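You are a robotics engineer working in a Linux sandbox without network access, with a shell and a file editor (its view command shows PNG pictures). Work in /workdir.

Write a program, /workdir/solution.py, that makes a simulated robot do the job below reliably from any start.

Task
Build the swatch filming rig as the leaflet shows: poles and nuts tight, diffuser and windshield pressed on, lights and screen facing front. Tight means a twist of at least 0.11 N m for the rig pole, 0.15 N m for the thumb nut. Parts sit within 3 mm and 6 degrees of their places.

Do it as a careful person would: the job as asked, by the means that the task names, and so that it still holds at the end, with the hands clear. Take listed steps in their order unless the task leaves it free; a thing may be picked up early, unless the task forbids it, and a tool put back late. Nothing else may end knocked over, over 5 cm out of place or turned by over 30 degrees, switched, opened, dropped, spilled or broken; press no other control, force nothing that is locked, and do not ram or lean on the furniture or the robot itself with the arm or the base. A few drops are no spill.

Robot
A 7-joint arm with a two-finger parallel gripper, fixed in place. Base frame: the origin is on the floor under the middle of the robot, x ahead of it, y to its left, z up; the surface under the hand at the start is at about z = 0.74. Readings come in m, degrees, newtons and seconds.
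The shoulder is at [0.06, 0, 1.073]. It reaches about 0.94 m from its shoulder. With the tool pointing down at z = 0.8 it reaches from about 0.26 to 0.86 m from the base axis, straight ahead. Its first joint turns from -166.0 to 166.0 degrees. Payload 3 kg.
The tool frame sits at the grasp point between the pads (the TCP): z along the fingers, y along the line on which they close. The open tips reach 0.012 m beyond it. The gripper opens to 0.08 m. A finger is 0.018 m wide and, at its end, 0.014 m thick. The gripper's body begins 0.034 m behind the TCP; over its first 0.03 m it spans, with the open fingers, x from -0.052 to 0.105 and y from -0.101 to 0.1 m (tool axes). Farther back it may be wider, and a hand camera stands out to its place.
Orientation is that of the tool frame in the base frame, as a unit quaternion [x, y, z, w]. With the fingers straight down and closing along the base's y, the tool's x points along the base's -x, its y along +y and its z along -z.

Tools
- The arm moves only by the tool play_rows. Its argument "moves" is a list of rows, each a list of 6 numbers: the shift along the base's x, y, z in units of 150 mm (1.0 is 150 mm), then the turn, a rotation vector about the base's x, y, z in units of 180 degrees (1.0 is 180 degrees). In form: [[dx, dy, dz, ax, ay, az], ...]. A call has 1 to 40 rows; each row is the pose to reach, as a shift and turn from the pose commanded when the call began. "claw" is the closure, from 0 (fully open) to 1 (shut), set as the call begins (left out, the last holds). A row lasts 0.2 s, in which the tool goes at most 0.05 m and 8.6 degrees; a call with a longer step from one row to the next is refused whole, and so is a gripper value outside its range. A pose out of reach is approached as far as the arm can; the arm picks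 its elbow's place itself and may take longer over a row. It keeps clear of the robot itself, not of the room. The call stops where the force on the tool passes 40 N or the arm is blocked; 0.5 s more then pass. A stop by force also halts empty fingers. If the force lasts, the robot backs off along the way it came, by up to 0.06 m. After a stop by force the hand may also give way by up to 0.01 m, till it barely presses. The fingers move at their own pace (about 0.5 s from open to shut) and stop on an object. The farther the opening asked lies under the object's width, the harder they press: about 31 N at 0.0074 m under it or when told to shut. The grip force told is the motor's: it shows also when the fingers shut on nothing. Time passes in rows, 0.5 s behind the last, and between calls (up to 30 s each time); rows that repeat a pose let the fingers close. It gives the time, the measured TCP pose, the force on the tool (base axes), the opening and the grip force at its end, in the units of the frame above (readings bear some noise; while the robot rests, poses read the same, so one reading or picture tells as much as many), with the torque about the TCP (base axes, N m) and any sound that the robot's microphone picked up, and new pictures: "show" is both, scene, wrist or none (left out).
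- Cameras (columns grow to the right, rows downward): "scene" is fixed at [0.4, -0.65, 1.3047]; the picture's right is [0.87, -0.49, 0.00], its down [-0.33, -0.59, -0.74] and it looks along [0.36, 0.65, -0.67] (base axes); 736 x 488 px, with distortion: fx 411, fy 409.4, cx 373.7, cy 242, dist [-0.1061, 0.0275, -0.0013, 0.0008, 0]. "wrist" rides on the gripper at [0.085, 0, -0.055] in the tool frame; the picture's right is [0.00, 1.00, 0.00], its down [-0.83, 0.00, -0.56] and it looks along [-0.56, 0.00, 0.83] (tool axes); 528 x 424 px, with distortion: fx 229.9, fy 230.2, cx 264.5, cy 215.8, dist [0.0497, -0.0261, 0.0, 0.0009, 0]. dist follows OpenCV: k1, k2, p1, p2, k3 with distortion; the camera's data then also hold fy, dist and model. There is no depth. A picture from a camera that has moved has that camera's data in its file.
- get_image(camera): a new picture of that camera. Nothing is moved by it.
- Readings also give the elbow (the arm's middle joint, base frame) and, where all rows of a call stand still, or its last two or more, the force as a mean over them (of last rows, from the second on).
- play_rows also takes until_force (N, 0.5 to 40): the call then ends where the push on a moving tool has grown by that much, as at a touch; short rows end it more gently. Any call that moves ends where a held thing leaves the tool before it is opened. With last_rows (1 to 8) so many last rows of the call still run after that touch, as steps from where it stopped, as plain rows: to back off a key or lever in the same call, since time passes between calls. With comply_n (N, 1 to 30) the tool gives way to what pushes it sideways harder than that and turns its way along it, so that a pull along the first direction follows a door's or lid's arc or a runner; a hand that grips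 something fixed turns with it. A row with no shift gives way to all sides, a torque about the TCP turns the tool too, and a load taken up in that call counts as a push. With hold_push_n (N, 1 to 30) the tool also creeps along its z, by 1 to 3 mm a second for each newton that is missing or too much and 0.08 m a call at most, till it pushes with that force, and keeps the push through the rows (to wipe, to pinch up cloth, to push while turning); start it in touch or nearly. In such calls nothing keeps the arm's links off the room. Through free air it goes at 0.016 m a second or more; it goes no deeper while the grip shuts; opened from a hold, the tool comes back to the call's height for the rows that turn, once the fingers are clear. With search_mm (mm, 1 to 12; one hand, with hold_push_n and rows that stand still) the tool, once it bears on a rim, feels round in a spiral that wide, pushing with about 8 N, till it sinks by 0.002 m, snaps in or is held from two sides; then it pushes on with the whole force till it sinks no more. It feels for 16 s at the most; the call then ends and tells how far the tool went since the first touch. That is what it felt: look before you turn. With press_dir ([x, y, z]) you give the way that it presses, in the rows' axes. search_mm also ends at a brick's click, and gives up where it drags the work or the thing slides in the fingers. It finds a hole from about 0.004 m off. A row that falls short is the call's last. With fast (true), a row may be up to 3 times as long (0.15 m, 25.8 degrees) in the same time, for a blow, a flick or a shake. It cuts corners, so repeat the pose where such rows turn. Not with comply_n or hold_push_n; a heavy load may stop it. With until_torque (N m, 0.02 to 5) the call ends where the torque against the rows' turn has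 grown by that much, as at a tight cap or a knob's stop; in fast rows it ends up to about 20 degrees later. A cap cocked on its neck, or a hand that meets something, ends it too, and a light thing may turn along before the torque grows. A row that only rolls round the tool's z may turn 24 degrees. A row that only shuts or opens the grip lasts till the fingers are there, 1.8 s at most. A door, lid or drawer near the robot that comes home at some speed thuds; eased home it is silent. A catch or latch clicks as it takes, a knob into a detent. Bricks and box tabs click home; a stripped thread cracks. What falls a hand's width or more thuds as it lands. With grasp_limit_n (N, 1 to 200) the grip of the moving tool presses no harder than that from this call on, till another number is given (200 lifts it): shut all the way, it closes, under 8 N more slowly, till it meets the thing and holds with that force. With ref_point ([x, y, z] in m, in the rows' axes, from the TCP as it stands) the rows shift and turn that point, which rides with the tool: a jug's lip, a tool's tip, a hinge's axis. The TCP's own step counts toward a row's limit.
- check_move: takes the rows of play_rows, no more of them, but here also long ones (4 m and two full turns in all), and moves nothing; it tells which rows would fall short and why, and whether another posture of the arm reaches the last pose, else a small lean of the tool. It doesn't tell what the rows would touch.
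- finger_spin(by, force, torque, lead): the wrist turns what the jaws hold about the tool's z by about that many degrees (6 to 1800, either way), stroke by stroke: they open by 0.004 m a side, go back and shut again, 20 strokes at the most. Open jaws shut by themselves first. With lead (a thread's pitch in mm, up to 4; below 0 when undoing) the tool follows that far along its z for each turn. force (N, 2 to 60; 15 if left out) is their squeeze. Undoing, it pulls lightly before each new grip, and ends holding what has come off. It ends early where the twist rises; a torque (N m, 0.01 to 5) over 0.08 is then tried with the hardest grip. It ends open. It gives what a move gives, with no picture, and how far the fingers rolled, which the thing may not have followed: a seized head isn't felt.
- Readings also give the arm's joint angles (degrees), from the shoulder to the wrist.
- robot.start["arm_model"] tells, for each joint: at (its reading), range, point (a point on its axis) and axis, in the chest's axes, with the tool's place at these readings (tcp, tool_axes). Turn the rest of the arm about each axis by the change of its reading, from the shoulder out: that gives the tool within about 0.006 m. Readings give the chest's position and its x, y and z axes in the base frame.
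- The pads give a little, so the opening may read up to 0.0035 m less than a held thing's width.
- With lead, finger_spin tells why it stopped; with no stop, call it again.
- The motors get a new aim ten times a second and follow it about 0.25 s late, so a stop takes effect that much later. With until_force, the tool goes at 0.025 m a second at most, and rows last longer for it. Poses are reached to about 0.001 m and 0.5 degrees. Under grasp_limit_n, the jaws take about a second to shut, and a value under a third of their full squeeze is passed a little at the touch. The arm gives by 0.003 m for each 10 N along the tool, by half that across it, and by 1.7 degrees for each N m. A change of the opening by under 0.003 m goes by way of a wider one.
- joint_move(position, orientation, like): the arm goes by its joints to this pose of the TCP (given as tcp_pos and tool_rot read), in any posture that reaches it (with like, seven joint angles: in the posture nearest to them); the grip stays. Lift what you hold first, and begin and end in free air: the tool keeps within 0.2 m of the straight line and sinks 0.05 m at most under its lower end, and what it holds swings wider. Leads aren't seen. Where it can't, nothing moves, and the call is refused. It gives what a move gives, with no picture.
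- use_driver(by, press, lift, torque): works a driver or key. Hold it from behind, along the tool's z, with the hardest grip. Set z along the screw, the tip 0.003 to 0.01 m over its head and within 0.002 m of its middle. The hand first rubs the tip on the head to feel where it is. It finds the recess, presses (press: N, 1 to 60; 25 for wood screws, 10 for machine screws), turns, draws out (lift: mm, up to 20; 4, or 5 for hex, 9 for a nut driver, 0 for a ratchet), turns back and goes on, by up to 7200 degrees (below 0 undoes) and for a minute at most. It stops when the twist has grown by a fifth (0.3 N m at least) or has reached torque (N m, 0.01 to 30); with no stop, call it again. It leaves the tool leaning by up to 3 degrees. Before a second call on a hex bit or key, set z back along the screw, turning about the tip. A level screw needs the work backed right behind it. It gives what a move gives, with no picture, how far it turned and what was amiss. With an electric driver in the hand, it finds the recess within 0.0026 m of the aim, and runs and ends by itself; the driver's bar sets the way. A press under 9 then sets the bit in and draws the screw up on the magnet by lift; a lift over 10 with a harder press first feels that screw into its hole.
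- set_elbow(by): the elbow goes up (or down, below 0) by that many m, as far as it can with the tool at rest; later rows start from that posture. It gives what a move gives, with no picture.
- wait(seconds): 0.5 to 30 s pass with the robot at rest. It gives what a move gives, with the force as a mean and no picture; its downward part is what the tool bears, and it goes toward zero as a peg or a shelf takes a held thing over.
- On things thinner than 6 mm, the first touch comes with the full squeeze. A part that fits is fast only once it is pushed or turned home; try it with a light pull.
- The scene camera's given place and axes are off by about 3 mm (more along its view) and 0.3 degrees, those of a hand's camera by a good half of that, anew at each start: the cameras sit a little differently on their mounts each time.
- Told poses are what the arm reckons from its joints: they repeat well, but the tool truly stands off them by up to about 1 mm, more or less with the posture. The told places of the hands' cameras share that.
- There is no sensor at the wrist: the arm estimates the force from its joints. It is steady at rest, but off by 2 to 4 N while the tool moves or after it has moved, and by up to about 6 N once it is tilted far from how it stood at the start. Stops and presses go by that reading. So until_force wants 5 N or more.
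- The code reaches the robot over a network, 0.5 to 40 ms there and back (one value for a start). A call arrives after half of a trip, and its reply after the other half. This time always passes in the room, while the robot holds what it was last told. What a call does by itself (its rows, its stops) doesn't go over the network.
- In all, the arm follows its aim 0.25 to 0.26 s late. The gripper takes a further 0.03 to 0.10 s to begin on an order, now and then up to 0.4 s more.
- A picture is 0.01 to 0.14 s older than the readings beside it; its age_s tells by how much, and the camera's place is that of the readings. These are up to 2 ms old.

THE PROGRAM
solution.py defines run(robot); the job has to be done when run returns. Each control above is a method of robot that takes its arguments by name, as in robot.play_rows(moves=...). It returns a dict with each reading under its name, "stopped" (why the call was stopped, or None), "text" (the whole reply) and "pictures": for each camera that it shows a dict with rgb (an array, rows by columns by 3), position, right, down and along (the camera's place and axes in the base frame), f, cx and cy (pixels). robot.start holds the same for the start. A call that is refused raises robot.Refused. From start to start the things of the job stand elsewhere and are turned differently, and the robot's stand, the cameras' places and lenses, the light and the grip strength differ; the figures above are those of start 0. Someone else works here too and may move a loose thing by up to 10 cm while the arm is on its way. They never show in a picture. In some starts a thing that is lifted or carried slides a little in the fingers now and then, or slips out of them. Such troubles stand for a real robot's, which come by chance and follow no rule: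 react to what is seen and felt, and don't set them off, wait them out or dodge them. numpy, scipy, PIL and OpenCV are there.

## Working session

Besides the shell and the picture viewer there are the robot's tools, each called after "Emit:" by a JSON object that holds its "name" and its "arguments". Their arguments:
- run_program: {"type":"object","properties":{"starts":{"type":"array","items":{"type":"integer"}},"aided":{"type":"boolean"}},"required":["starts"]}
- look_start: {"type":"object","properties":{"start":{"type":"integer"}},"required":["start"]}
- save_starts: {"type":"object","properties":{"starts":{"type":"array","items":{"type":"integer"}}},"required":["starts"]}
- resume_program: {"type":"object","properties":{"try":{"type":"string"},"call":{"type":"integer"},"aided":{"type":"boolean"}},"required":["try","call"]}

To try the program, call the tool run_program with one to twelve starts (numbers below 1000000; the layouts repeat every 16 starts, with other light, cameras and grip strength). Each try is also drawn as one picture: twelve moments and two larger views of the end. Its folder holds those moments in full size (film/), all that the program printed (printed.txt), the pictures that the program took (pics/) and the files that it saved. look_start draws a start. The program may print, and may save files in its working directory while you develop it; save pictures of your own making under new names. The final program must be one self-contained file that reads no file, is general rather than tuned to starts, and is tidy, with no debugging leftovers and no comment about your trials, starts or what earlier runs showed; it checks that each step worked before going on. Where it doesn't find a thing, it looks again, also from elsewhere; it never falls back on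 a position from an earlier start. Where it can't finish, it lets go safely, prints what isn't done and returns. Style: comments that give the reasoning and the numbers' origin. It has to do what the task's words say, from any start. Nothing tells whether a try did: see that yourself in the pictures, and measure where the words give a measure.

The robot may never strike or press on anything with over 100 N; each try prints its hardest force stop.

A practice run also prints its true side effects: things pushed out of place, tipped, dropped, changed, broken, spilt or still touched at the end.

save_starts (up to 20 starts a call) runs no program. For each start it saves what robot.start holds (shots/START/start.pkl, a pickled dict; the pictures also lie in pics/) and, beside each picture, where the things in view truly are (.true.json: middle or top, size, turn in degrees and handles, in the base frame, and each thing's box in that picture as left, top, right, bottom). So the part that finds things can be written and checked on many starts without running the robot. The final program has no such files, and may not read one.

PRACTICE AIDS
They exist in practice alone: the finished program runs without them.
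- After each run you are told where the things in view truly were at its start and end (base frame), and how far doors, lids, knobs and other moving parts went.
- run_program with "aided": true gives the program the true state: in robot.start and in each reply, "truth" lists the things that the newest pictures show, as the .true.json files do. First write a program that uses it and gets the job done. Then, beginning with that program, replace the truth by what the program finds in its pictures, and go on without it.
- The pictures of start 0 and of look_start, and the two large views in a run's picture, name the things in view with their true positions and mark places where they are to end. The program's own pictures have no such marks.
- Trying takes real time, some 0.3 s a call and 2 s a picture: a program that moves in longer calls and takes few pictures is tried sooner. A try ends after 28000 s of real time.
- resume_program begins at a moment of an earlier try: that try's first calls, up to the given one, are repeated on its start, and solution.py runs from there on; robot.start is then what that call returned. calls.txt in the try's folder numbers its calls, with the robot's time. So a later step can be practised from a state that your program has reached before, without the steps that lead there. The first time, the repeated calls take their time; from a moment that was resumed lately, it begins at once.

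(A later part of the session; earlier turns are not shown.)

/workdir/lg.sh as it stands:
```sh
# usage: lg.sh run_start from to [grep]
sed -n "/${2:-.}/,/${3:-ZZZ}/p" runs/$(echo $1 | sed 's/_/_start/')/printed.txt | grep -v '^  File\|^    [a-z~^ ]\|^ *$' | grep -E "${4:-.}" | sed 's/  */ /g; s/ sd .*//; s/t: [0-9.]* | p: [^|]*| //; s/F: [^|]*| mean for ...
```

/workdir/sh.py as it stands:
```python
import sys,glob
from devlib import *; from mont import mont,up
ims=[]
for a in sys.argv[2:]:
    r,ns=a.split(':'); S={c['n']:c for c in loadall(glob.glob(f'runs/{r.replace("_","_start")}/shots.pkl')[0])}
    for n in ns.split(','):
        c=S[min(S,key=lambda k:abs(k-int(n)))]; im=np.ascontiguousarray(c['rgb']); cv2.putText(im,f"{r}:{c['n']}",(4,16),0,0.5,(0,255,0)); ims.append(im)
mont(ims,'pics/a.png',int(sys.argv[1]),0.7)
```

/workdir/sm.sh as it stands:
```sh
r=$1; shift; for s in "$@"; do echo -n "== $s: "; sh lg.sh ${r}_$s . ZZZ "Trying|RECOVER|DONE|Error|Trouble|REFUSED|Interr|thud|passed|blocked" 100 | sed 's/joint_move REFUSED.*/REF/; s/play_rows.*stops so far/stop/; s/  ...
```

Emit:
{"name": "run_program", "arguments": {"starts": [129,135,131,143,138,139,134,140]}}

```text
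start 129: the program ran to its end; ended at 1593 s after 725 calls; force stops 0; side effects: none; picture: runs/043_start129/film.png
truly, at the start (base frame, m): rig foot middle [0.599, -0.083, 0.756], turned -89.0 degrees; cross bar middle [0.731, -0.121, 0.748], turned -86.0 degrees; ring light middle [0.665, 0.115, 0.749], turned -90.0 degrees; microphone middle [0.533, -0.49, 0.774], turned -82.0 degrees; fill light middle [0.635, -0.303, 0.781], turned -90.0 degrees; colour filter middle [0.73, -0.29, 0.769], turned -88.0 degrees; shutter remote middle [0.784, -0.25, 0.765], turned 83.0 degrees; battery pack middle [0.722, -0.557, 0.757], turned -176.0 degrees; phone middle [0.749, -0.398, 0.819], turned -89.0 degrees; rig pole middle [0.434, 0.168, 0.789], turned -68.0 degrees; rig pole middle [0.524, 0.274, 0.789], turned -66.0 degrees; thumb nut middle [0.439, -0.257, 0.747], turned -107.0 degrees; thumb nut middle [0.534, -0.243, 0.747], turned -77.0 degrees; diffuser ring middle [0.728, 0.282, 0.745], turned 23.0 degrees; foam windshield middle [0.671, -0.377, 0.757], turned -133.0 degrees; parts block middle [0.636, -0.275, 0.749], turned -90.0 degrees
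truly, at the end (base frame, m): rig foot middle [0.598, -0.083, 0.756], turned -89.0 degrees; cross bar middle [0.627, -0.082, 0.847], turned -89.0 degrees; ring light middle [0.626, -0.082, 0.948], turned -90.0 degrees; microphone middle [0.627, -0.022, 0.877], turned -177.0 degrees; fill light middle [0.627, -0.142, 0.878], turned -89.0 degrees; colour filter middle [0.618, -0.142, 0.901], turned 90.0 degrees; shutter remote middle [0.568, -0.164, 0.773], turned 89.0 degrees; battery pack middle [0.618, -0.083, 0.769], turned -90.0 degrees; phone middle [0.557, -0.084, 0.819], turned -90.0 degrees; rig pole middle [0.629, -0.178, 0.814], turned -49.0 degrees; rig pole middle [0.627, 0.012, 0.814], turned 13.0 degrees; thumb nut middle [0.627, 0.012, 0.863], turned 104.0 degrees; thumb nut middle [0.629, -0.178, 0.863], turned 90.0 degrees; diffuser ring middle [0.614, -0.082, 0.99], turned -90.0 degrees; foam windshield middle [0.627, -0.022, 0.905], turned 107.0 degrees

start 135: the program ran to its end; ended at 1802 s after 866 calls; force stops 0; side effects: none; picture: runs/043_start135/film.png
truly, at the start (base frame, m): rig foot middle [0.445, 0.379, 0.756], turned 82.0 degrees; cross bar middle [0.617, 0.5, 0.748], turned -59.0 degrees; ring light middle [0.416, 0.643, 0.749], turned -45.0 degrees; microphone middle [0.607, 0.293, 0.75], turned -46.0 degrees; fill light middle [0.693, 0.303, 0.781], turned -40.0 degrees; colour filter middle [0.721, 0.379, 0.769], turned -52.0 degrees; shutter remote middle [0.894, 0.23, 0.765], turned 178.0 degrees; battery pack middle [0.555, 0.177, 0.757], turned -55.0 degrees; phone middle [0.826, 0.331, 0.819], turned -49.0 degrees; rig pole middle [0.178, 0.498, 0.789], turned -11.0 degrees; rig pole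 middle [0.292, 0.524, 0.789], turned -22.0 degrees; thumb nut middle [0.61, 0.263, 0.747], turned -34.0 degrees; thumb nut middle [0.664, 0.226, 0.747], turned -74.0 degrees; diffuser ring middle [0.328, 0.787, 0.745], turned -7.0 degrees; foam windshield middle [0.722, 0.196, 0.757], turned -46.0 degrees
truly, at the end (base frame, m): rig foot middle [0.445, 0.379, 0.756], turned 82.0 degrees; cross bar middle [0.415, 0.383, 0.847], turned 82.0 degrees; ring light middle [0.417, 0.383, 0.948], turned 82.0 degrees; microphone middle [0.407, 0.324, 0.877], turned 78.0 degrees; fill light middle [0.426, 0.442, 0.878], turned 81.0 degrees; colour filter middle [0.436, 0.442, 0.901], turned -99.0 degrees; shutter remote middle [0.486, 0.454, 0.773], turned -99.0 degrees; battery pack middle [0.425, 0.381, 0.769], turned 82.0 degrees; phone middle [0.485, 0.373, 0.819], turned 82.0 degrees; rig pole middle [0.402, 0.289, 0.814], turned -22.0 degrees; rig pole middle [0.429, 0.477, 0.814], turned 139.0 degrees; thumb nut middle [0.429, 0.477, 0.863], turned -55.0 degrees; thumb nut middle [0.402, 0.289, 0.863], turned 38.0 degrees; diffuser ring middle [0.429, 0.381, 0.99], turned 82.0 degrees; foam windshield middle [0.407, 0.324, 0.905], turned -24.0 degrees

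start 131: the program ran to its end; ended at 1381 s after 595 calls; force stops 3, the hardest at 40 N; side effects: none; picture: runs/043_start131/film.png
truly, at the start (base frame, m): rig foot middle [0.427, -0.122, 0.756], turned 9.0 degrees; cross bar middle [0.705, -0.122, 0.748], turned -97.0 degrees; ring light middle [0.662, 0.095, 0.749], turned -92.0 degrees; microphone middle [0.806, -0.313, 0.774], turned -13.0 degrees; fill light middle [0.611, -0.273, 0.781], turned -106.0 degrees; colour filter middle [0.729, -0.296, 0.769], turned -75.0 degrees; shutter remote middle [0.68, -0.552, 0.765], turned -6.0 degrees; battery pack middle [0.546, -0.552, 0.757], turned -92.0 degrees; phone middle [0.753, -0.406, 0.819], turned -92.0 degrees; rig pole middle [0.512, 0.228, 0.789], turned -59.0 degrees; rig pole middle [0.493, 0.175, 0.789], turned -129.0 degrees; thumb nut middle [0.54, -0.29, 0.747], turned -106.0 degrees; thumb nut middle [0.452, -0.317, 0.747], turned -90.0 degrees; diffuser ring middle [0.695, 0.269, 0.745], turned 17.0 degrees; foam windshield middle [0.595, -0.406, 0.757], turned -80.0 degrees
truly, at the end (base frame, m): rig foot middle [0.433, -0.157, 0.756], turned 9.0 degrees; cross bar middle [0.427, -0.128, 0.847], turned 9.0 degrees; ring light middle [0.428, -0.129, 0.948], turned 10.0 degrees; microphone middle [0.368, -0.138, 0.877], turned 13.0 degrees; fill light middle [0.487, -0.12, 0.878], turned 9.0 degrees; colour filter middle [0.489, -0.13, 0.901], turned 9.0 degrees; shutter remote middle [0.516, -0.174, 0.773], turned -171.0 degrees; battery pack middle [0.429, -0.138, 0.769], turned 9.0 degrees; phone middle [0.439, -0.197, 0.819], turned 9.0 degrees; rig pole middle [0.522, -0.112, 0.814], turned 31.0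 degrees; rig pole middle [0.334, -0.143, 0.814], turned 34.0 degrees; thumb nut middle [0.522, -0.112, 0.863], turned 11.0 degrees; thumb nut middle [0.334, -0.143, 0.863], turned -123.0 degrees; diffuser ring middle [0.43, -0.141, 0.99], turned 10.0 degrees; foam windshield middle [0.368, -0.138, 0.905], turned -115.0 degrees

start 143: the program ran to its end; ended at 1339 s after 569 calls; force stops 0; side effects: none; picture: runs/043_start143/film.png
truly, at the start (base frame, m): rig foot middle [0.431, 0.356, 0.756], turned -107.0 degrees; cross bar middle [0.548, 0.472, 0.748], turned -44.0 degrees; ring light middle [0.389, 0.623, 0.749], turned -45.0 degrees; microphone middle [0.557, 0.191, 0.774], turned 176.0 degrees; fill light middle [0.664, 0.289, 0.781], turned -45.0 degrees; colour filter middle [0.661, 0.469, 0.769], turned -56.0 degrees; shutter remote middle [0.799, 0.268, 0.765], turned 105.0 degrees; battery pack middle [0.793, 0.066, 0.757], turned 163.0 degrees; phone middle [0.845, 0.341, 0.819], turned -68.0 degrees; rig pole middle [0.292, 0.544, 0.789], turned -22.0 degrees; rig pole middle [0.214, 0.479, 0.789], turned -39.0 degrees; thumb nut middle [0.573, 0.299, 0.747], turned -172.0 degrees; thumb nut middle [0.501, 0.227, 0.747], turned -79.0 degrees; foam windshield middle [0.752, 0.246, 0.757], turned -65.0 degrees
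truly, at the end (base frame, m): rig foot middle [0.43, 0.356, 0.756], turned -107.0 degrees; cross bar middle [0.459, 0.348, 0.847], turned 73.0 degrees; ring light middle [0.457, 0.349, 0.948], turned -107.0 degrees; microphone middle [0.477, 0.406, 0.877], turned -109.0 degrees; fill light middle [0.441, 0.291, 0.878], turned -107.0 degrees; colour filter middle [0.432, 0.295, 0.901], turned 72.0 degrees; shutter remote middle [0.378, 0.289, 0.773], turned 72.0 degrees; battery pack middle [0.449, 0.35, 0.769], turned -107.0 degrees; phone middle [0.392, 0.368, 0.819], turned -107.0 degrees; rig pole middle [0.43, 0.257, 0.814], turned 160.0 degrees; rig pole middle [0.487, 0.438, 0.814], turned 36.0 degrees; thumb nut middle [0.487, 0.438, 0.863], turned 22.0 degrees; thumb nut middle [0.43, 0.257, 0.863], turned -63.0 degrees; diffuser ring middle [0.445, 0.353, 0.99], turned -107.0 degrees; foam windshield middle [0.477, 0.406, 0.905], turned -23.0 degrees

start 138: the program ran to its end; ended at 1474 s after 634 calls; force stops 1, the hardest at 40 N; side effects: none; picture: runs/043_start138/film.png
truly, at the start (base frame, m): rig foot middle [0.512, 0.378, 0.756], turned 120.0 degrees; cross bar middle [0.621, 0.494, 0.748], turned -37.0 degrees; ring light middle [0.453, 0.61, 0.749], turned -45.0 degrees; microphone middle [0.376, 0.317, 0.774], turned -62.0 degrees; fill light middle [0.701, 0.238, 0.781], turned -38.0 degrees; colour filter middle [0.766, 0.397, 0.769], turned -45.0 degrees; shutter remote middle [0.824, 0.322, 0.765], turned -4.0 degrees; battery pack middle [0.806, 0.031, 0.757], turned 57.0 degrees; phone middle [0.872, 0.228, 0.819], turned -57.0 degrees; rig pole middle [0.362, 0.487, 0.789], turned -68.0 degrees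; rig pole middle [0.232, 0.563, 0.789], turned -49.0 degrees; thumb nut middle [0.52, 0.175, 0.747], turned -40.0 degrees; thumb nut middle [0.574, 0.159, 0.747], turned -42.0 degrees; diffuser ring middle [0.355, 0.737, 0.745], turned -26.0 degrees; foam windshield middle [0.636, 0.199, 0.757], turned -52.0 degrees
truly, at the end (base frame, m): rig foot middle [0.511, 0.378, 0.756], turned 120.0 degrees; cross bar middle [0.486, 0.363, 0.847], turned -60.0 degrees; ring light middle [0.487, 0.364, 0.948], turned 120.0 degrees; microphone middle [0.516, 0.311, 0.877], turned 35.0 degrees; fill light middle [0.457, 0.416, 0.878], turned 120.0 degrees; colour filter middle [0.465, 0.422, 0.901], turned 120.0 degrees; shutter remote middle [0.498, 0.463, 0.773], turned -60.0 degrees; battery pack middle [0.495, 0.368, 0.769], turned -60.0 degrees; phone middle [0.546, 0.399, 0.819], turned 120.0 degrees; rig pole middle [0.438, 0.446, 0.814], turned 68.0 degrees; rig pole middle [0.532, 0.281, 0.814], turned 44.0 degrees; thumb nut middle [0.438, 0.446, 0.863], turned 155.0 degrees; thumb nut middle [0.532, 0.281, 0.863], turned 95.0 degrees; diffuser ring middle [0.498, 0.37, 0.99], turned -60.0 degrees; foam windshield middle [0.516, 0.311, 0.905], turned 39.0 degrees

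start 139: the program ran to its end; ended at 1691 s after 775 calls; force stops 0; side effects: none; picture: runs/043_start139/film.png
truly, at the start (base frame, m): rig foot middle [0.595, 0.003, 0.756], turned -77.0 degrees; cross bar middle [0.74, 0.017, 0.748], turned -98.0 degrees; ring light middle [0.665, 0.215, 0.749], turned -90.0 degrees; microphone middle [0.436, 0.046, 0.774], turned 121.0 degrees; fill light middle [0.612, -0.245, 0.781], turned -100.0 degrees; colour filter middle [0.685, -0.202, 0.769], turned -92.0 degrees; shutter remote middle [0.661, -0.312, 0.765], turned 84.0 degrees; battery pack middle [0.836, -0.311, 0.757], turned 100.0 degrees; phone middle [0.728, -0.31, 0.819], turned -90.0 degrees; rig pole middle [0.425, 0.277, 0.789], turned -103.0 degrees; rig pole middle [0.493, 0.211, 0.789], turned -104.0 degrees; thumb nut middle [0.457, -0.121, 0.747], turned 105.0 degrees; thumb nut middle [0.502, -0.218, 0.747], turned -92.0 degrees; diffuser ring middle [0.607, 0.396, 0.745], turned 64.0 degrees; foam windshield middle [0.551, -0.315, 0.757], turned -139.0 degrees; parts block middle [0.618, -0.218, 0.749], turned -100.0 degrees
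truly, at the end (base frame, m): rig foot middle [0.593, 0.003, 0.756], turned -77.0 degrees; cross bar middle [0.622, 0.011, 0.847], turned 102.0 degrees; ring light middle [0.621, 0.01, 0.948], turned -78.0 degrees; microphone middle [0.609, 0.069, 0.877], turned 107.0 degrees; fill light middle [0.634, -0.048, 0.878], turned -78.0 degrees; colour filter middle [0.625, -0.049, 0.901], turned -78.0 degrees; shutter remote middle [0.581, -0.081, 0.773], turned 102.0 degrees; battery pack middle [0.613, 0.008, 0.769], turned 103.0 degrees; phone middle [0.553, -0.006, 0.819], turned -77.0 degrees; rig pole middle [0.601, 0.102, 0.814], turned -13.0 degrees; rig pole middle [0.644, -0.083, 0.814], turned 2.0 degrees; thumb nut middle [0.601, 0.102, 0.863], turned -123.0 degrees; thumb nut middle [0.644, -0.083, 0.863], turned 86.0 degrees; diffuser ring middle [0.609, 0.007, 0.99], turned 102.0 degrees; foam windshield middle [0.609, 0.069, 0.905], turned 67.0 degrees

start 134: the program ran to its end; ended at 1482 s after 654 calls; force stops 0; side effects: none; picture: runs/043_start134/film.png
truly, at the start (base frame, m): rig foot middle [0.627, -0.055, 0.756], turned -93.0 degrees; cross bar middle [0.739, -0.068, 0.748], turned -96.0 degrees; ring light middle [0.685, 0.181, 0.749], turned -94.0 degrees; microphone middle [0.503, -0.278, 0.774], turned -3.0 degrees; fill light middle [0.618, -0.303, 0.781], turned -120.0 degrees; colour filter middle [0.722, -0.243, 0.769], turned -97.0 degrees; shutter remote middle [0.448, -0.035, 0.765], turned -118.0 degrees; battery pack middle [0.452, -0.343, 0.757], turned 21.0 degrees; phone middle [0.766, -0.35, 0.819], turned -71.0 degrees; rig pole middle [0.487, 0.164, 0.789], turned -77.0 degrees; rig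 pole middle [0.52, 0.281, 0.789], turned -111.0 degrees; thumb nut middle [0.474, -0.213, 0.747], turned -83.0 degrees; thumb nut middle [0.55, -0.321, 0.747], turned -67.0 degrees; diffuser ring middle [0.696, 0.379, 0.745], turned -42.0 degrees; foam windshield middle [0.584, -0.369, 0.757], turned -1.0 degrees
truly, at the end (base frame, m): rig foot middle [0.626, -0.055, 0.756], turned -93.0 degrees; cross bar middle [0.656, -0.057, 0.847], turned 87.0 degrees; ring light middle [0.655, -0.057, 0.948], turned -93.0 degrees; microphone middle [0.66, 0.003, 0.877], turned -5.0 degrees; fill light middle [0.651, -0.117, 0.878], turned -93.0 degrees; colour filter middle [0.642, -0.116, 0.901], turned -93.0 degrees; shutter remote middle [0.591, -0.134, 0.773], turned 86.0 degrees; battery pack middle [0.646, -0.056, 0.769], turned -93.0 degrees; phone middle [0.585, -0.053, 0.819], turned -93.0 degrees; rig pole middle [0.651, -0.152, 0.814], turned 133.0 degrees; rig pole middle [0.661, 0.038, 0.814], turned 55.0 degrees; thumb nut middle [0.661, 0.038, 0.863], turned 18.0 degrees; thumb nut middle [0.651, -0.152, 0.863], turned 4.0 degrees; diffuser ring middle [0.642, -0.056, 0.99], turned -93.0 degrees; foam windshield middle [0.66, 0.003, 0.905], turned -79.0 degrees

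start 140: the program ran to its end; ended at 1460 s after 637 calls; force stops 0; side effects: none; picture: runs/043_start140/film.png
truly, at the start (base frame, m): rig foot middle [0.62, 0.491, 0.756], turned -48.0 degrees; cross bar middle [0.454, 0.264, 0.748], turned 141.0 degrees; ring light middle [0.425, 0.587, 0.749], turned -45.0 degrees; microphone middle [0.499, 0.326, 0.774], turned -16.0 degrees; fill light middle [0.706, 0.26, 0.781], turned -47.0 degrees; colour filter middle [0.756, 0.358, 0.769], turned -31.0 degrees; shutter remote middle [0.797, 0.398, 0.765], turned -177.0 degrees; battery pack middle [0.585, 0.34, 0.757], turned -38.0 degrees; phone middle [0.867, 0.251, 0.819], turned -21.0 degrees; rig pole middle [0.291, 0.541, 0.789], turned -29.0 degrees; rig pole middle [0.237, 0.499, 0.789], turned -75.0 degrees; thumb nut middle [0.596, 0.243, 0.747], turned -34.0 degrees; thumb nut middle [0.639, 0.137, 0.747], turned -10.0 degrees; diffuser ring middle [0.223, 0.662, 0.745], turned 173.0 degrees; foam windshield middle [0.685, 0.107, 0.757], turned -31.0 degrees; parts block middle [0.688, 0.281, 0.749], turned -47.0 degrees
truly, at the end (base frame, m): rig foot middle [0.619, 0.49, 0.756], turned -48.0 degrees; cross bar middle [0.641, 0.511, 0.847], turned -48.0 degrees; ring light middle [0.64, 0.51, 0.948], turned -48.0 degrees; microphone middle [0.601, 0.556, 0.877], turned 133.0 degrees; fill light middle [0.681, 0.465, 0.878], turned -48.0 degrees; colour filter middle [0.674, 0.458, 0.901], turned -48.0 degrees; shutter remote middle [0.649, 0.41, 0.773], turned 131.0 degrees; battery pack middle [0.635, 0.504, 0.769], turned 132.0 degrees; phone middle [0.589, 0.464, 0.819], turned -48.0 degrees; rig pole middle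 [0.579, 0.581, 0.814], turned -167.0 degrees; rig pole middle [0.705, 0.439, 0.814], turned -76.0 degrees; thumb nut middle [0.579, 0.581, 0.863], turned 175.0 degrees; thumb nut middle [0.705, 0.439, 0.863], turned -162.0 degrees; diffuser ring middle [0.631, 0.502, 0.99], turned -48.0 degrees; foam windshield middle [0.601, 0.556, 0.905], turned 32.0 degrees
```

```bash
cd /workdir; sh sm.sh 043 129 135 131 143 138 139 134 140; for s in 129 135 131 143 138 139 134 140; do echo $s $(grep -c "torque asked" runs/043_start$s/printed.txt) snaps $(grep -c "heard: snap" runs/043_start$s/printed.txt); done; grep "torque asked" runs/043_start129/printed.txt | sed 's/  */ /g' | cut -c1-420; sort -k3 -n mem.txt | tail -2
```

```text
== 129: fill light slipped out of the grip 333;ring light slipped out of the grip 508; ! 581 REF; ! 584 REF;DONE 725 05:40:48;

== 135: arm fell short (None) 230;arm fell short (row 7: the force on the tool changed by as much as was asked; the 253;arm fell short (row 6: the force on the tool changed by as much as was asked; the 278;arm fell short (row 6: the force on the tool changed by as much as was asked; the 301;arm fell short (row 7: the force on the tool changed by as much as was asked; the 330;microphone doesn't show 418; ! 446 REF;ring light didn't go in 621;shutter remote doesn't show 777;DONE 866 05:45:28;

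== 131:  ! 62 stop: 1, the hardest at 40 N | row 28: the; ! 63 stop: 2, the hardest at 40 N | row 10: the; ! 64 stop: 3, the hardest at 40 N | row 6: the f;DONE 595 05:37:29;

== 143: DONE 569 05:34:40;

== 138:  ! 207 stop: 1, the hardest at 40 N | row 13: th; down 207 [-0.74 -0.24 7.35] [-0.09 0.12 0.31] F: [0.2, 1.0, 0.0] | gap: 0.025 | stops so far: 1, th;DONE 634 05:38:59;

== 139: colour filter didn't go in 514;DONE 775 05:44:41;

== 134:  ! 490 REF; ! 532 REF; ! 535 REF; ! 583 REF; ! 585 REF;DONE 654 05:38:59;

== 140: foam windshield doesn't show 353; ! 572 REF; ! 574 REF;DONE 637 05:38:15;

129 4 snaps 3
135 4 snaps 3
131 4 snaps 3
143 4 snaps 3
138 4 snaps 3
139 4 snaps 3
134 4 snaps 3
140 4 snaps 3
 spin 74 [-0.16 -0.34 -3.1 ] [ 0.15 0.2 179.55] F: [0.0, 0.3, -0.8] | mean force: [0.21, 0.44, -1.1] | gap: 0.0344 | fingers rolled: 335.0 | strokes: 6 | stopped: the twist at the wrist rose to the torque asked for
 spin 107 [-0.91 -0.66 -3.29] [ -1.56 -0.28 -126.84] F: [0.4, -0.4, -2.3] | mean force: [0.41, -0.34, -2.32] | gap: 0.0337 | fingers rolled: 349.0 | strokes: 5 | stopped: the twist at the wrist rose to the torque asked for
 spin 271 [ 0.92 -0.01 -5.1 ] [ 0.97 0.06 164.02] F: [0.6, 1.0, -2.1] | mean force: [0.37, 0.96, -2.07] | gap: 0.0399 | fingers rolled: 2.0 | strokes: 2 | stopped: the twist at the wrist rose to the torque asked for
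 spin 310 [ 0.81 -0.41 -5.4 ] [ 0.34 -0.05 136.84] F: [1.2, -0.3, -0.1] | mean force: [1.06, -0.39, -0.2] | gap: 0.0385 | fingers rolled: 32.0 | strokes: 2 | stopped: the twist at the wrist rose to the torque asked for
05:45:25 Mem: 3984 626 3167 13 451 3358 0.47 0.82 1.51 2/134 29485
05:46:25 Mem: 3984 431 3323 13 490 3553 0.17 0.67 1.41 1/130 29615
```

View /workdir/runs/043_start129/film.png

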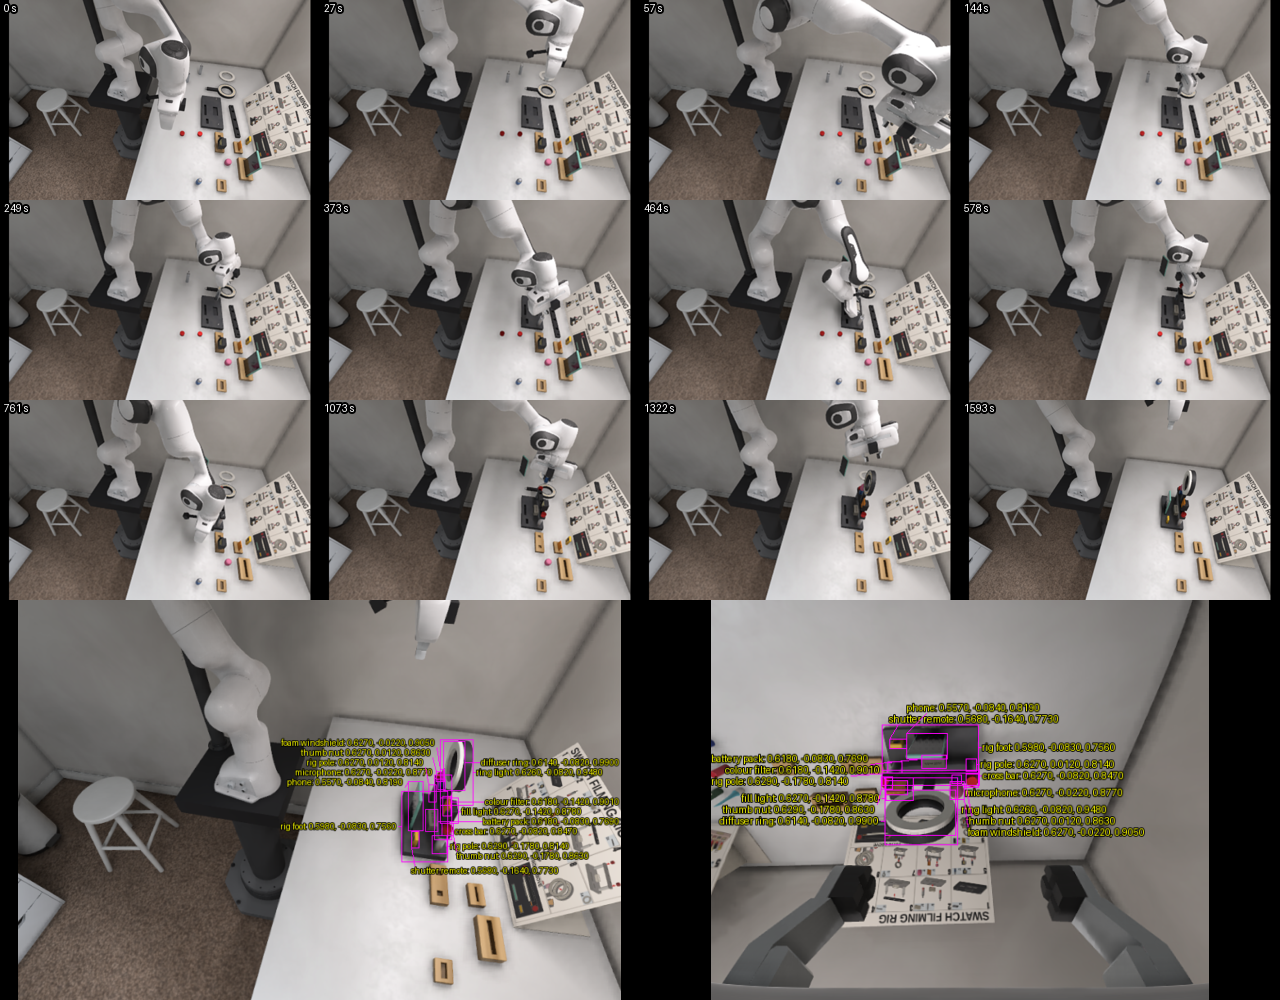

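```bash
cd /workdir; sh lg.sh 043_135 "STEP left nut" "RECOVER 418" "pick|Trying|FIND|confirm|fit NUT|set" 150 | head -64; python3 sh.py 4 043_135:225,229,249,252,277,300,329,415
```

```text
 pick thumb nut 178 cost 1.8 tilt 0 gap 38 [ 0. 0. 14.] [ 21. 45. 0. 103. 0. 33. -85.] None False
 confirm 181 fill_=48 *nut=52 nut=61 winds=55 micro=49
 fit NUT 1 1 [-0.05 -0.78 -0.21 0. 0. 0. ]
 confirm 184 *nut=76 nut=69 winds=56
 fit NUT 1 2 [-0.23 0.1 -0.02 0. -0. -0. ]
 confirm 186 *nut=53 winds=58
 fit NUT 1 3 [ 0.19 0.19 -0.03 0. 0. -0. ]
 confirm 188 *nut=69 winds=59
 fit NUT 1 4 [ 0.07 0.03 -0.06 0. -0. -0. ]
 confirm 197 nut=67
 pick thumb nut 217 cost 5.5 tilt 30 gap 38 [ 0. -2. 21.] [ 20. 39. 3. 113. 61. 30. 58.] None [620. 20. 740.]
 confirm 220 *nut=74 micro=37
 fit NUT 1 1 [ 0.36 0.05 -0.15 0. -0. -0. ]
 confirm 223 fill_=57 filte=50 *nut=71 winds=59 micro=50
 fit NUT 1 2 [ 0.08 -0.07 -0.1 0. -0. 0. ]
 confirm 225 *nut=74 winds=52 micro=45
 fit NUT 1 3 [ 0.01 0.01 0.06 0. -0. 0. ]
Trying again: the arm fell short (None).
 pick thumb nut 239 cost 3.7 tilt 0 gap 38 [-0. -0. 22.] [ 26. 39. 0. 112. 0. 29. -50.] None False
 confirm 243 fill_=58 filte=61 *nut=72 micro=45
 fit NUT 1 1 [ 0.23 -0.18 -0.03 -0. -0. 0. ]
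 confirm 246 *nut=75 winds=49 micro=47
 fit NUT 1 2 [ 0.08 -0.13 -0.15 -0. 0. 0. ]
 confirm 248 *nut=71 micro=48
 fit NUT 1 3 [-0.02 -0.02 -0.03 0. 0. 0. ]
Trying again: the arm fell short (row 7: the force on the tool changed by as much as was asked; the commanded pose now lies on the row's line, as far 
 pick thumb nut 263 cost 3.3 tilt 0 gap 38 [ 0. 0. 16.] [ 57. 47. -31. 109. 40. 36. 105.] None False
 confirm 266 fill_=43 *nut=73 winds=63 micro=45
 fit NUT 1 1 [ 0.24 0.04 0.08 -0. 0. 0. ]
 confirm 271 fill_=67 *nut=68 winds=65 micro=41
 fit NUT 1 2 [-0.13 -0.39 -0.01 -0. -0. 0. ]
 confirm 273 *nut=71 winds=76 micro=46
 fit NUT 1 3 [ 0.06 -0.15 -0. -0. -0. -0. ]
Trying again: the arm fell short (row 6: the force on the tool changed by as much as was asked; the commanded pose now lies on the row's line, as far 
 pick thumb nut 287 cost 2.6 tilt 0 gap 38 [ 0. 0. 16.] [ 26. 40. 0. 112. 0. 28. -50.] None False
 confirm 291 fill_=55 *nut=58 winds=68 micro=49
 fit NUT 1 1 [-0.63 -0.23 -0.17 0. -0. -0. ]
 confirm 294 *nut=64 winds=47 micro=44
 fit NUT 1 2 [ 0.41 0.08 -0.19 0. 0. -0. ]
 confirm 296 *nut=67 micro=46
 fit NUT 1 3 [ 0.13 0.05 -0.04 0. 0. -0. ]
Trying again: the arm fell short (row 6: the force on the tool changed by as much as was asked; the commanded pose now lies on the row's line, as far 
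 pick thumb nut 311 cost 3.2 tilt 0 gap 38 [ 0. 0. 16.] [ 57. 47. -31. 109. 40. 35. 105.] None False
 confirm 315 *nut=46 micro=50
 fit NUT 1 1 [ 0.24 -0.02 -0.02 -0. 0. 0. ]
 confirm 323 fill_=52 *nut=72 winds=60 micro=48
 fit NUT 1 2 [ 0.04 0.07 -0.09 -0. -0. 0. ]
 confirm 325 *nut=67 winds=71 micro=43
 fit NUT 1 3 [ 0.04 -0.09 0.13 -0. 0. 0. ]
Trying again: the arm fell short (row 7: the force on the tool changed by as much as was asked; the commanded pose now lies on the row's line, as far 
 pick thumb nut 339 cost 3.2 tilt 0 gap 38 [ 0. 0. 16.] [ 57. 46. -31. 109. 40. 35. 105.] None False
 confirm 343 *nut=74 winds=64 micro=48
 fit NUT 1 1 [ 0.42 -0.07 0.11 -0. 0. 0. ]
 confirm 348 fill_=63 *nut=67 winds=67 micro=45
 fit NUT 1 2 [ 0.15 -0.33 -0.06 -0. 0. 0. ]
 confirm 350 *nut=70 winds=75 micro=48
 fit NUT 1 3 [ 0.08 -0.22 -0.04 -0. 0. -0. ]
 confirm 352 *nut=69 winds=65 micro=17
 fit NUT 1 4 [ 0.03 0.06 0.09 -0. 0. -0. ]
 confirm 364 *foot=62 micro=35
 pick fill light 381 cost 0.2 tilt 0 gap 58 [ 0. -6. 63.] [ 25. 46. -0. 91. 0. 44. -23.] None False
 confirm 384 *fill_=69 filte=47 winds=75 remot=61
 confirm 387 *fill_=68 filte=52 winds=66 micro=31 remot=55
 confirm 389 *fill_=52 winds=60 micro=22 remot=55
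```

View /workdir/pics/a.png

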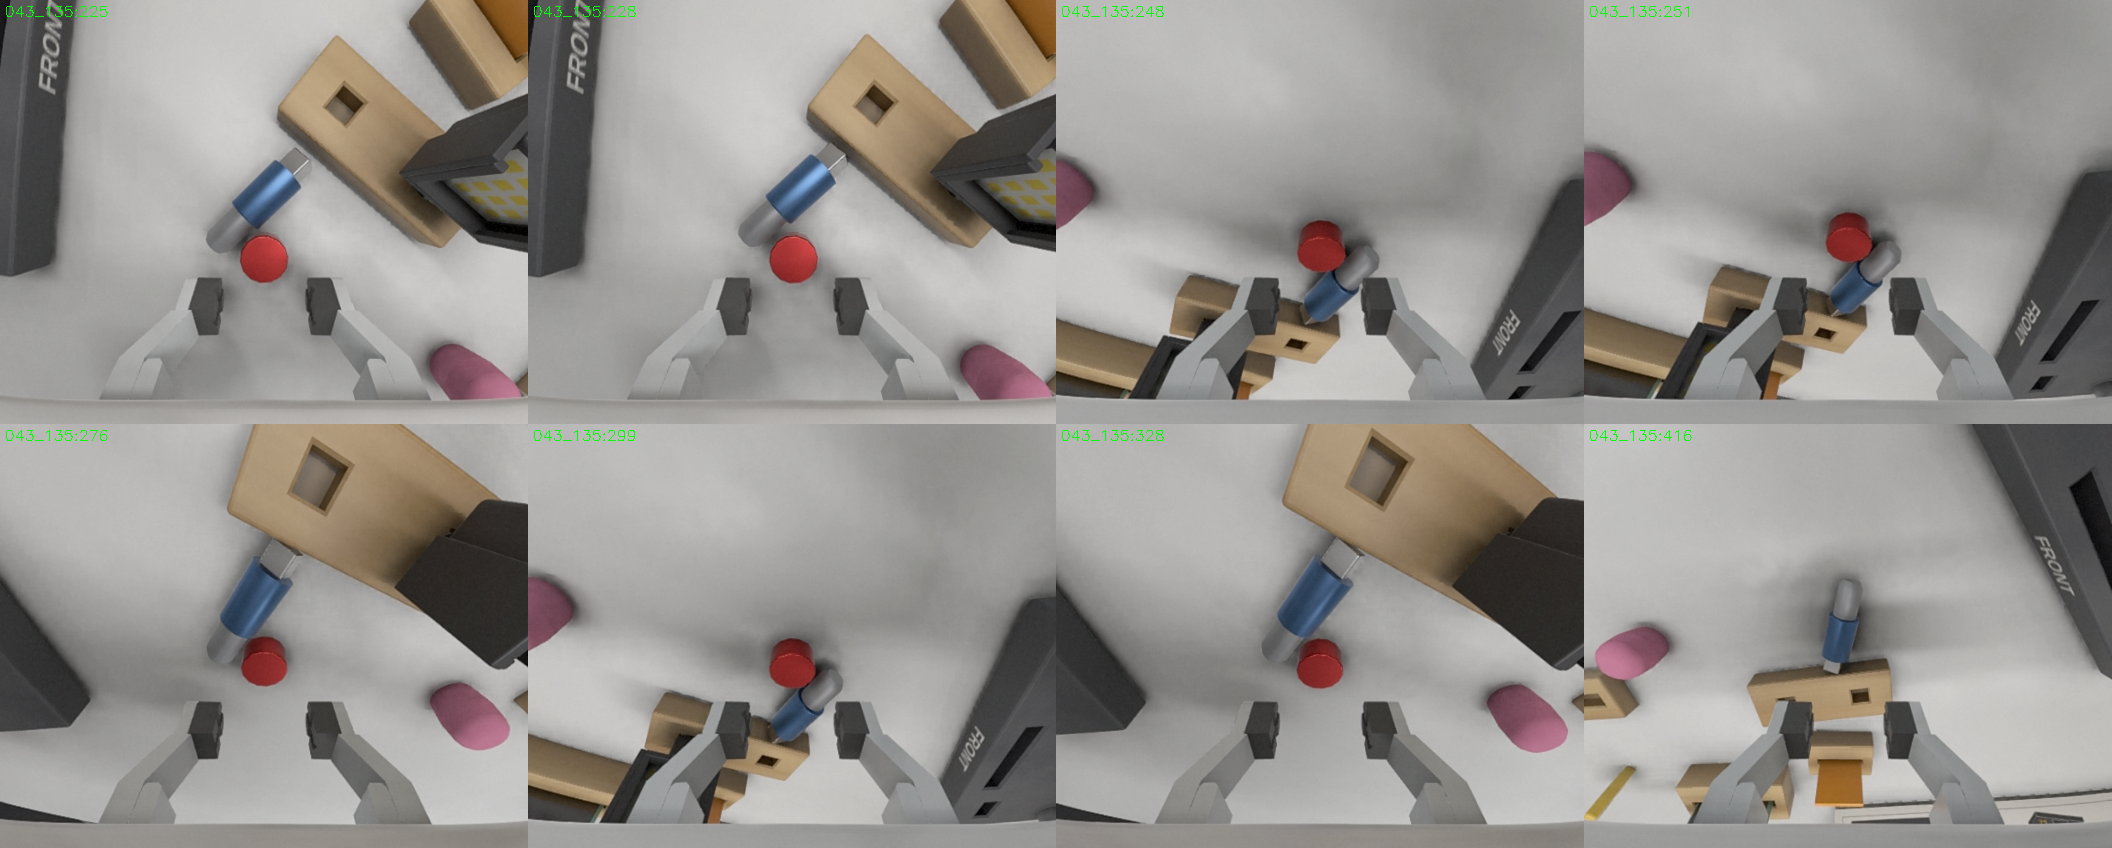

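```bash
cd /workdir; sed -n 1,235p src/f_find.py; sh lg.sh 043_135 . ZZZ "FIND micro" 150
```

```text
# ----------------------------------------------------------------------------- finding things

CELL = 5.0
STAND, REACH = 270.0, 1020.0        # how far the robot's own dark stand reaches, and how far its hand
# Ratings under which a thing counts as gone, and from which as seen and as seen for sure.
GONE, SEEN, SURE = 0.2, 0.36, 0.5
NEARBY = np.mgrid[-4:5:2, -4:5:2, :1].reshape(3, -1).T      # shifts by which a known place may be off


def likeness(tone, *paints):
    misfit = np.min([dot(off, off) for off in ((tone - PAINTS[paint][0]) / PAINTS[paint][1] for paint in paints)], 0)
    return (1 / (1 + misfit ** 3)).astype(np.float32)


def rate(body, views, others, shifts=np.zeros((1, 3))):
    """From 0 to 1, how well the pictures show a body's edges and paints if it is moved by each shift."""
    others = [other for other in others if other is not body]
    edges = Edges(body, views, others, 6 + np.ceil(norm(shifts).max() / 2))
    if not edges.count:
        return np.zeros(len(shifts))
    weight = np.where(edges.outer, 1, 0.3)
    sharp = weight @ edges.support(edges.across @ shifts.T / edges.pixel[:, None]) / (weight.sum() + 2)
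    shape, alike = body.shape, [np.zeros((2, len(shifts)))]
    some = np.flatnonzero(shape.paints)[:150]
    for view in views:
        eye = carry(inv(body.pose), view.eye)
        seen = some[dot(shape.normals[some], unit(eye - shape.points[some])) > 0.35]
        points = carry(body.pose, shape.points[seen] - 0.5 * shape.normals[seen])
        shown = ~shape.blocks(eye, shape.points[seen], -0.3) & view.sees(points, others)
        alike += [likeness(view.sample(points[shown & (shape.paints[seen] == paint), None] + shifts, view.tone), paint)
                  for paint in set(shape.paints[seen[shown]])]
    return sharp * np.sqrt(np.concatenate(alike).mean(0))


def yaw_sector(kind, up):
    """The turn about the vertical after which a resting part looks the same again; 0 if it is round."""
    alike = sum(dot(pose[:3, :3] @ up, up) > 0.999 for pose in kind.alike)
    return 360 / alike if alike < ROUND else 0


def best_views(body, views, others, count):
    """The views that show most of a body, and from as many sides as may be."""
    points = body.points[:20]
    sights = np.reshape([view.eye - body.middle for view in views], (-1, 3))
    worth = np.array([view.sees(points, others).mean() * view.focal[0] for view in views]) / (norm(sights) + 150)
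    chosen = []
    while len(chosen) < count and worth.max(initial=0) > 0:
        chosen.append(views[worth.argmax()])
        worth *= np.minimum(norm(unit(sights) - unit(sights[worth.argmax()])) / 0.5, 1)
    return chosen


class Search:
    """Looks for parts on the table, in several pictures at once."""

    def __init__(self, views, borders, leaflet):
        self.views, self.borders, self.leaflet, self.grid = views, borders, leaflet, table_grid((400, 0), 900)
        self.images = {}

    def painted(self, view, paints):
        """For each pixel, how like the paints it is and whether it counts; the leaflet shows all paints."""
        if (view, paints) not in self.images:
            alike, counts = likeness(view.tone, *paints), view.unhidden * (1 - view.silhouette(self.leaflet))
            if "milky" in paints:
                # Its tint is hardly other than the table's, but it shows as a band lighter than either side.
                alike *= cv2.morphologyEx(view.tone[..., 0], cv2.MORPH_TOPHAT, np.ones((31, 31))) > 0.1
            self.images[view, paints] = np.dstack([alike * counts, counts])
        return self.images[view, paints]

    def spots(self, part, others):
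        """Yields places where the pictures agree on a patch of a part's paint, of about its size."""
        height = np.median(part.points[np.isin(part.shape.paints, part.shape.sought), 2]) - TABLE
        points, size = self.grid + height * Z, min(part.shape.radius, 60)
        alike, shown = sum(view.sample(points, self.painted(view, part.shape.sought)) for view in self.views).T
        allowed = within(self.borders, points, 10) & (norm(points[..., :2]) > STAND) & (norm(points[..., :2]) < REACH)
        share = (alike / (shown + 0.7)).T ** 2 * allowed
        for other in others:
            near = norm(points - other.middle) < other.shape.radius + 8
            share[near] *= other.distance(points[near]) > 8
        patch = ndimage.gaussian_filter(share, size / 3 / CELL) - ndimage.gaussian_filter(share, 1.5 * size / CELL)
        patch *= allowed
        enough = max(patch.max() / 6, 0.003)
        while patch.max() > enough:
            spot = points[np.unravel_index(patch.argmax(), patch.shape)]
            yield spot * (X + Y)
            patch[norm(points - spot) < max(0.7 * part.shape.radius, 28)] = 0

    def guess(self, shapes, pose, others):
        """The turn and shift of a pose in which the shapes' outlines hold most of their paint, and its score."""
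        part = Body(shapes[0], pose)
        # A spot of the diffuser lies on its ring, far from its middle.
        step, reach = max(part.shape.radius / 9, 4), 9 if part.shape is DIFFUSER else 5
        shifts = step * np.mgrid[-reach:reach + 1, -reach:reach + 1, :1].reshape(3, -1).T
        poses = np.array([nudged(pose, 0, yaw * Z, part.middle)
                          for yaw in spread(0, yaw_sector(part.shape, pose[2, :3]), 12)[:-1]])
        views, scores = best_views(part, self.views, others, 6), []
        for shape in shapes:
            points, a, b = shape.edges[:3, ::len(shape.edges[0]) // 40 + 1, 1]
            probes = np.r_[points + 1.2 * step * unit(a + b), (shape.points + 1.2 * step * shape.normals)[:24],
                           (shape.points - 1.5 * shape.normals)[:40]]
            sums = np.zeros((len(shifts), len(poses), 2, 2))
            for view in views:
                eyes = carry_each(inv(poses), view.eye[None]).transpose(0, 2, 1)
                inside, hidden = (one.blocks(eyes, 2 * probes - eyes, 0) for one in (shape, part.shape))
                sides = np.stack([inside, ~inside], 1) & ((shape is part.shape) | ~hidden[:, None])
                moves = view.project(part.middle + shifts) - view.project(part.middle)
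                pixels = view.project(carry_each(poses, probes).transpose(0, 2, 1)) + moves[:, None, None]
                sums += sides.astype(np.float32) @ read_off(self.painted(view, shape.sought), pixels)
            scores.append(sums[..., 0] / (sums[..., 1] + 20) @ [1, -1])
        by, which = np.unravel_index(np.argmax(np.mean(scores, 0)), scores[0].shape)
        return np.mean(scores, 0).max(), shift(shifts[by]) @ poses[which]

    def find(self, kind, others, props):
        """The best sighting of a part that is none of the others: its rating, the part and any holder.

        It is sought on the table, and then on top of the props.
        """
        best, found = 0.0, []
        alike = [other for other in others if set(other.shape.sought) & set(kind.sought)]
        for on_top, rest in itertools.product([False] + [True] * bool(props), kind.rests):
            if on_top and rest.holder:
                continue
            # Once it is seen for sure, the other ways of resting need only be tried on that spot.
            sure, shapes = best > SURE, [kind] + [rest.holder] * bool(rest.holder)
            pose, beside = kind.resting(rest.up, rest.height + 6 * on_top), alike if on_top else others
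            spots = [found[0].middle * (X + Y)] if sure else self.spots(Body(kind, pose), beside)
            for some in itertools.batched(itertools.islice(spots, 10 if on_top else 30), 10):
                guesses = [self.guess(shapes, shift(spot) @ pose, beside) for spot in some]
                guesses = [guess for guess in guesses if on_top or not overlaps(Body(kind, guess[1]), others, 0.25)]
                for _, guess in sorted(guesses, key=lambda guess: -guess[0])[:2]:
                    bodies = [Body(shape, guess) for shape in shapes]
                    views = best_views(bodies[0], self.views, beside, 5)
                    rating = settle_on(bodies[0], views, props) if on_top else settle(bodies, views, others)
                    if rating > best + 0.03 * (sure + on_top) and not overlaps(bodies[0], others, 0.1):
                        best, found = rating, bodies
                if best > SURE:
                    break
        return best, found


def table_grid(centre, reach):
    steps = np.arange(-reach, reach + 1, CELL)
    return np.dstack(np.meshgrid(centre[0] + steps, centre[1] + steps, [TABLE], indexing="ij"))


def within(borders, points, margin):
    return np.all([points @ normal < offset - margin for normal, offset in [*borders, (-Z, 0)]], 0)


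def overlaps(part, others, share):
    points = part.points[:100]
    return any((other.distance(points) < -0.5).mean() > share for other in others
               if norm(other.middle - part.middle) < other.shape.radius + part.shape.radius)


def right_way_up(part, views):
    """A part's pose, turned over if its telltale face proves to be at the other end."""
    kind = part.shape
    depth = (kind.points @ kind.telltale).max()
    band = depth * kind.telltale + np.mgrid[-10:11, -2:3, :1].reshape(3, -1).T * [kind.points[:, 0].max() / 15, 1, 1]

    def evidence(levels):
        # A plain face varies by under 6 %; print makes that over 10 %, and a hole is over 40 % darker than its rim.
        if kind is BATTERY:
            return levels.std() - 0.075
        return min(levels[:10].mean(), levels[-10:].mean()) - levels[40:65].mean() - 0.2

    def shown(pose):
        points, normal = carry(pose, band), pose[:3, :3] @ kind.telltale
        facing = [unit(view.eye - points[0]) @ normal * view.sees(points).all() for view in views]
        view = views[np.argmax(facing)]
        return evidence(view.sample(points, view.tone)[:, 0]) * (max(facing) > 0.25)

    print("label", shown(part.pose), shown(part.pose @ shift(2 * kind.middle[2] * Z) @ turn(X, 180)))
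    return max(part.pose, part.pose @ shift(2 * kind.middle[2] * Z) @ turn(X, 180), key=shown)


def lengthwise(bar, views, others):
    """The bar's pose, shifted along it to where its ends and holes show; a fit heeds little but its long sides."""
    fine = spread(-2, 2, 0.5)[:, None] * X
    poses = [bar.pose @ shift(by * X) for by in range(-40, 41, 4)]
    ratings = np.array([rate(Body(BAR, pose), views, others, fine @ pose[:3, :3].T) for pose in poses])
    which, by = np.unravel_index(ratings.argmax(), ratings.shape)
    return poses[which] @ shift(fine[by])


def settle(bodies, views, others, reach=12, reversed_worth=1.0):
    """Brings a resting part (with its holder) to the shift and turn that rate best; returns the rating.

    One whose two ends differ is also tried end for end, where its rating counts by reversed_worth.
    """
    part, kind = bodies[0], bodies[0].shape
    sector, step = yaw_sector(kind, part.pose[2, :3]), min(350 / kind.radius, 12)
    shifts = np.mgrid[-reach:reach + 1:2, -reach:reach + 1:2, :1].reshape(3, -1).T

    def best_near(pose, *ends):
        yaws = np.array([end + by * step for end in ends for by in range(-2, 3)] if sector else [0])
        turned = [nudged(pose, 0, yaw * Z, carry(pose, kind.middle)) for yaw in yaws]
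        ratings = np.array([sum(rate(Body(body.shape, at), views, others, shifts) for body in bodies) for at in turned])
        ratings[yaws > 90] *= reversed_worth
        which, by = np.unravel_index(ratings.argmax(), ratings.shape)
        return shift(shifts[by]) @ turned[which]

    pose = best_near(part.pose, 0, *[180] * bool(sector == 360 and kind.telltale is None))
    if kind is RING_LIGHT:
        # The ring outweighs its stem in the rating, so the stem is sought by itself, all round.
        pose = best_near(max((pose @ turn(Z, by) for by in range(0, 360, 6)),
                             key=lambda at: rate(Body(RING_STEM, at), views[:3], others, NEARBY).max()), 0)
    for body in bodies:
        body.pose = pose
    fit(bodies, views, (3, 3, 0.3, 0, 0, 8 * bool(sector)), others, widths=(2, 1.5, 1.2))
    return np.mean([rate(body, views, [*others, *bodies]) for body in bodies])


def settle_on(part, views, props):
    """As settle, for a part that is raised and tilted by the low things under it; 0 if there are none."""
    under = np.concatenate([prop.points for prop in props])
    under = under[under[:, 2] < TABLE + LOW]
    for reach in (12, 6, 0):
        points = part.points
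        floor = np.array([under[near, 2].max(initial=TABLE) for near in KDTree(under[:, :2]).query_ball_point(points[:, :2], 3)])
        if floor.max() == TABLE:
            return 0
        # It rests where its middle is lowest with none of its points under the floor.
        levers = np.c_[np.ones(len(points)), np.cross(points - part.middle, Z)[:, :2]]
        rise, *tilt = linprog(X, -levers, points[:, 2] - floor, bounds=[(None, None)] + [(-0.4, 0.4)] * 2).x
        part.pose = nudged(part.pose, rise * Z, np.degrees([*tilt, 0]), part.middle)
        if reach:
            settle([part], views, props, reach)
    fit([part], views, (2, 2, 2, 4, 4, 3), props)
    return rate(part, views, props)[0]


 FIND microphone 20 0.47 (([615., 301., 750.]), -123, array([ 1., -0., 0.]), 1)
```

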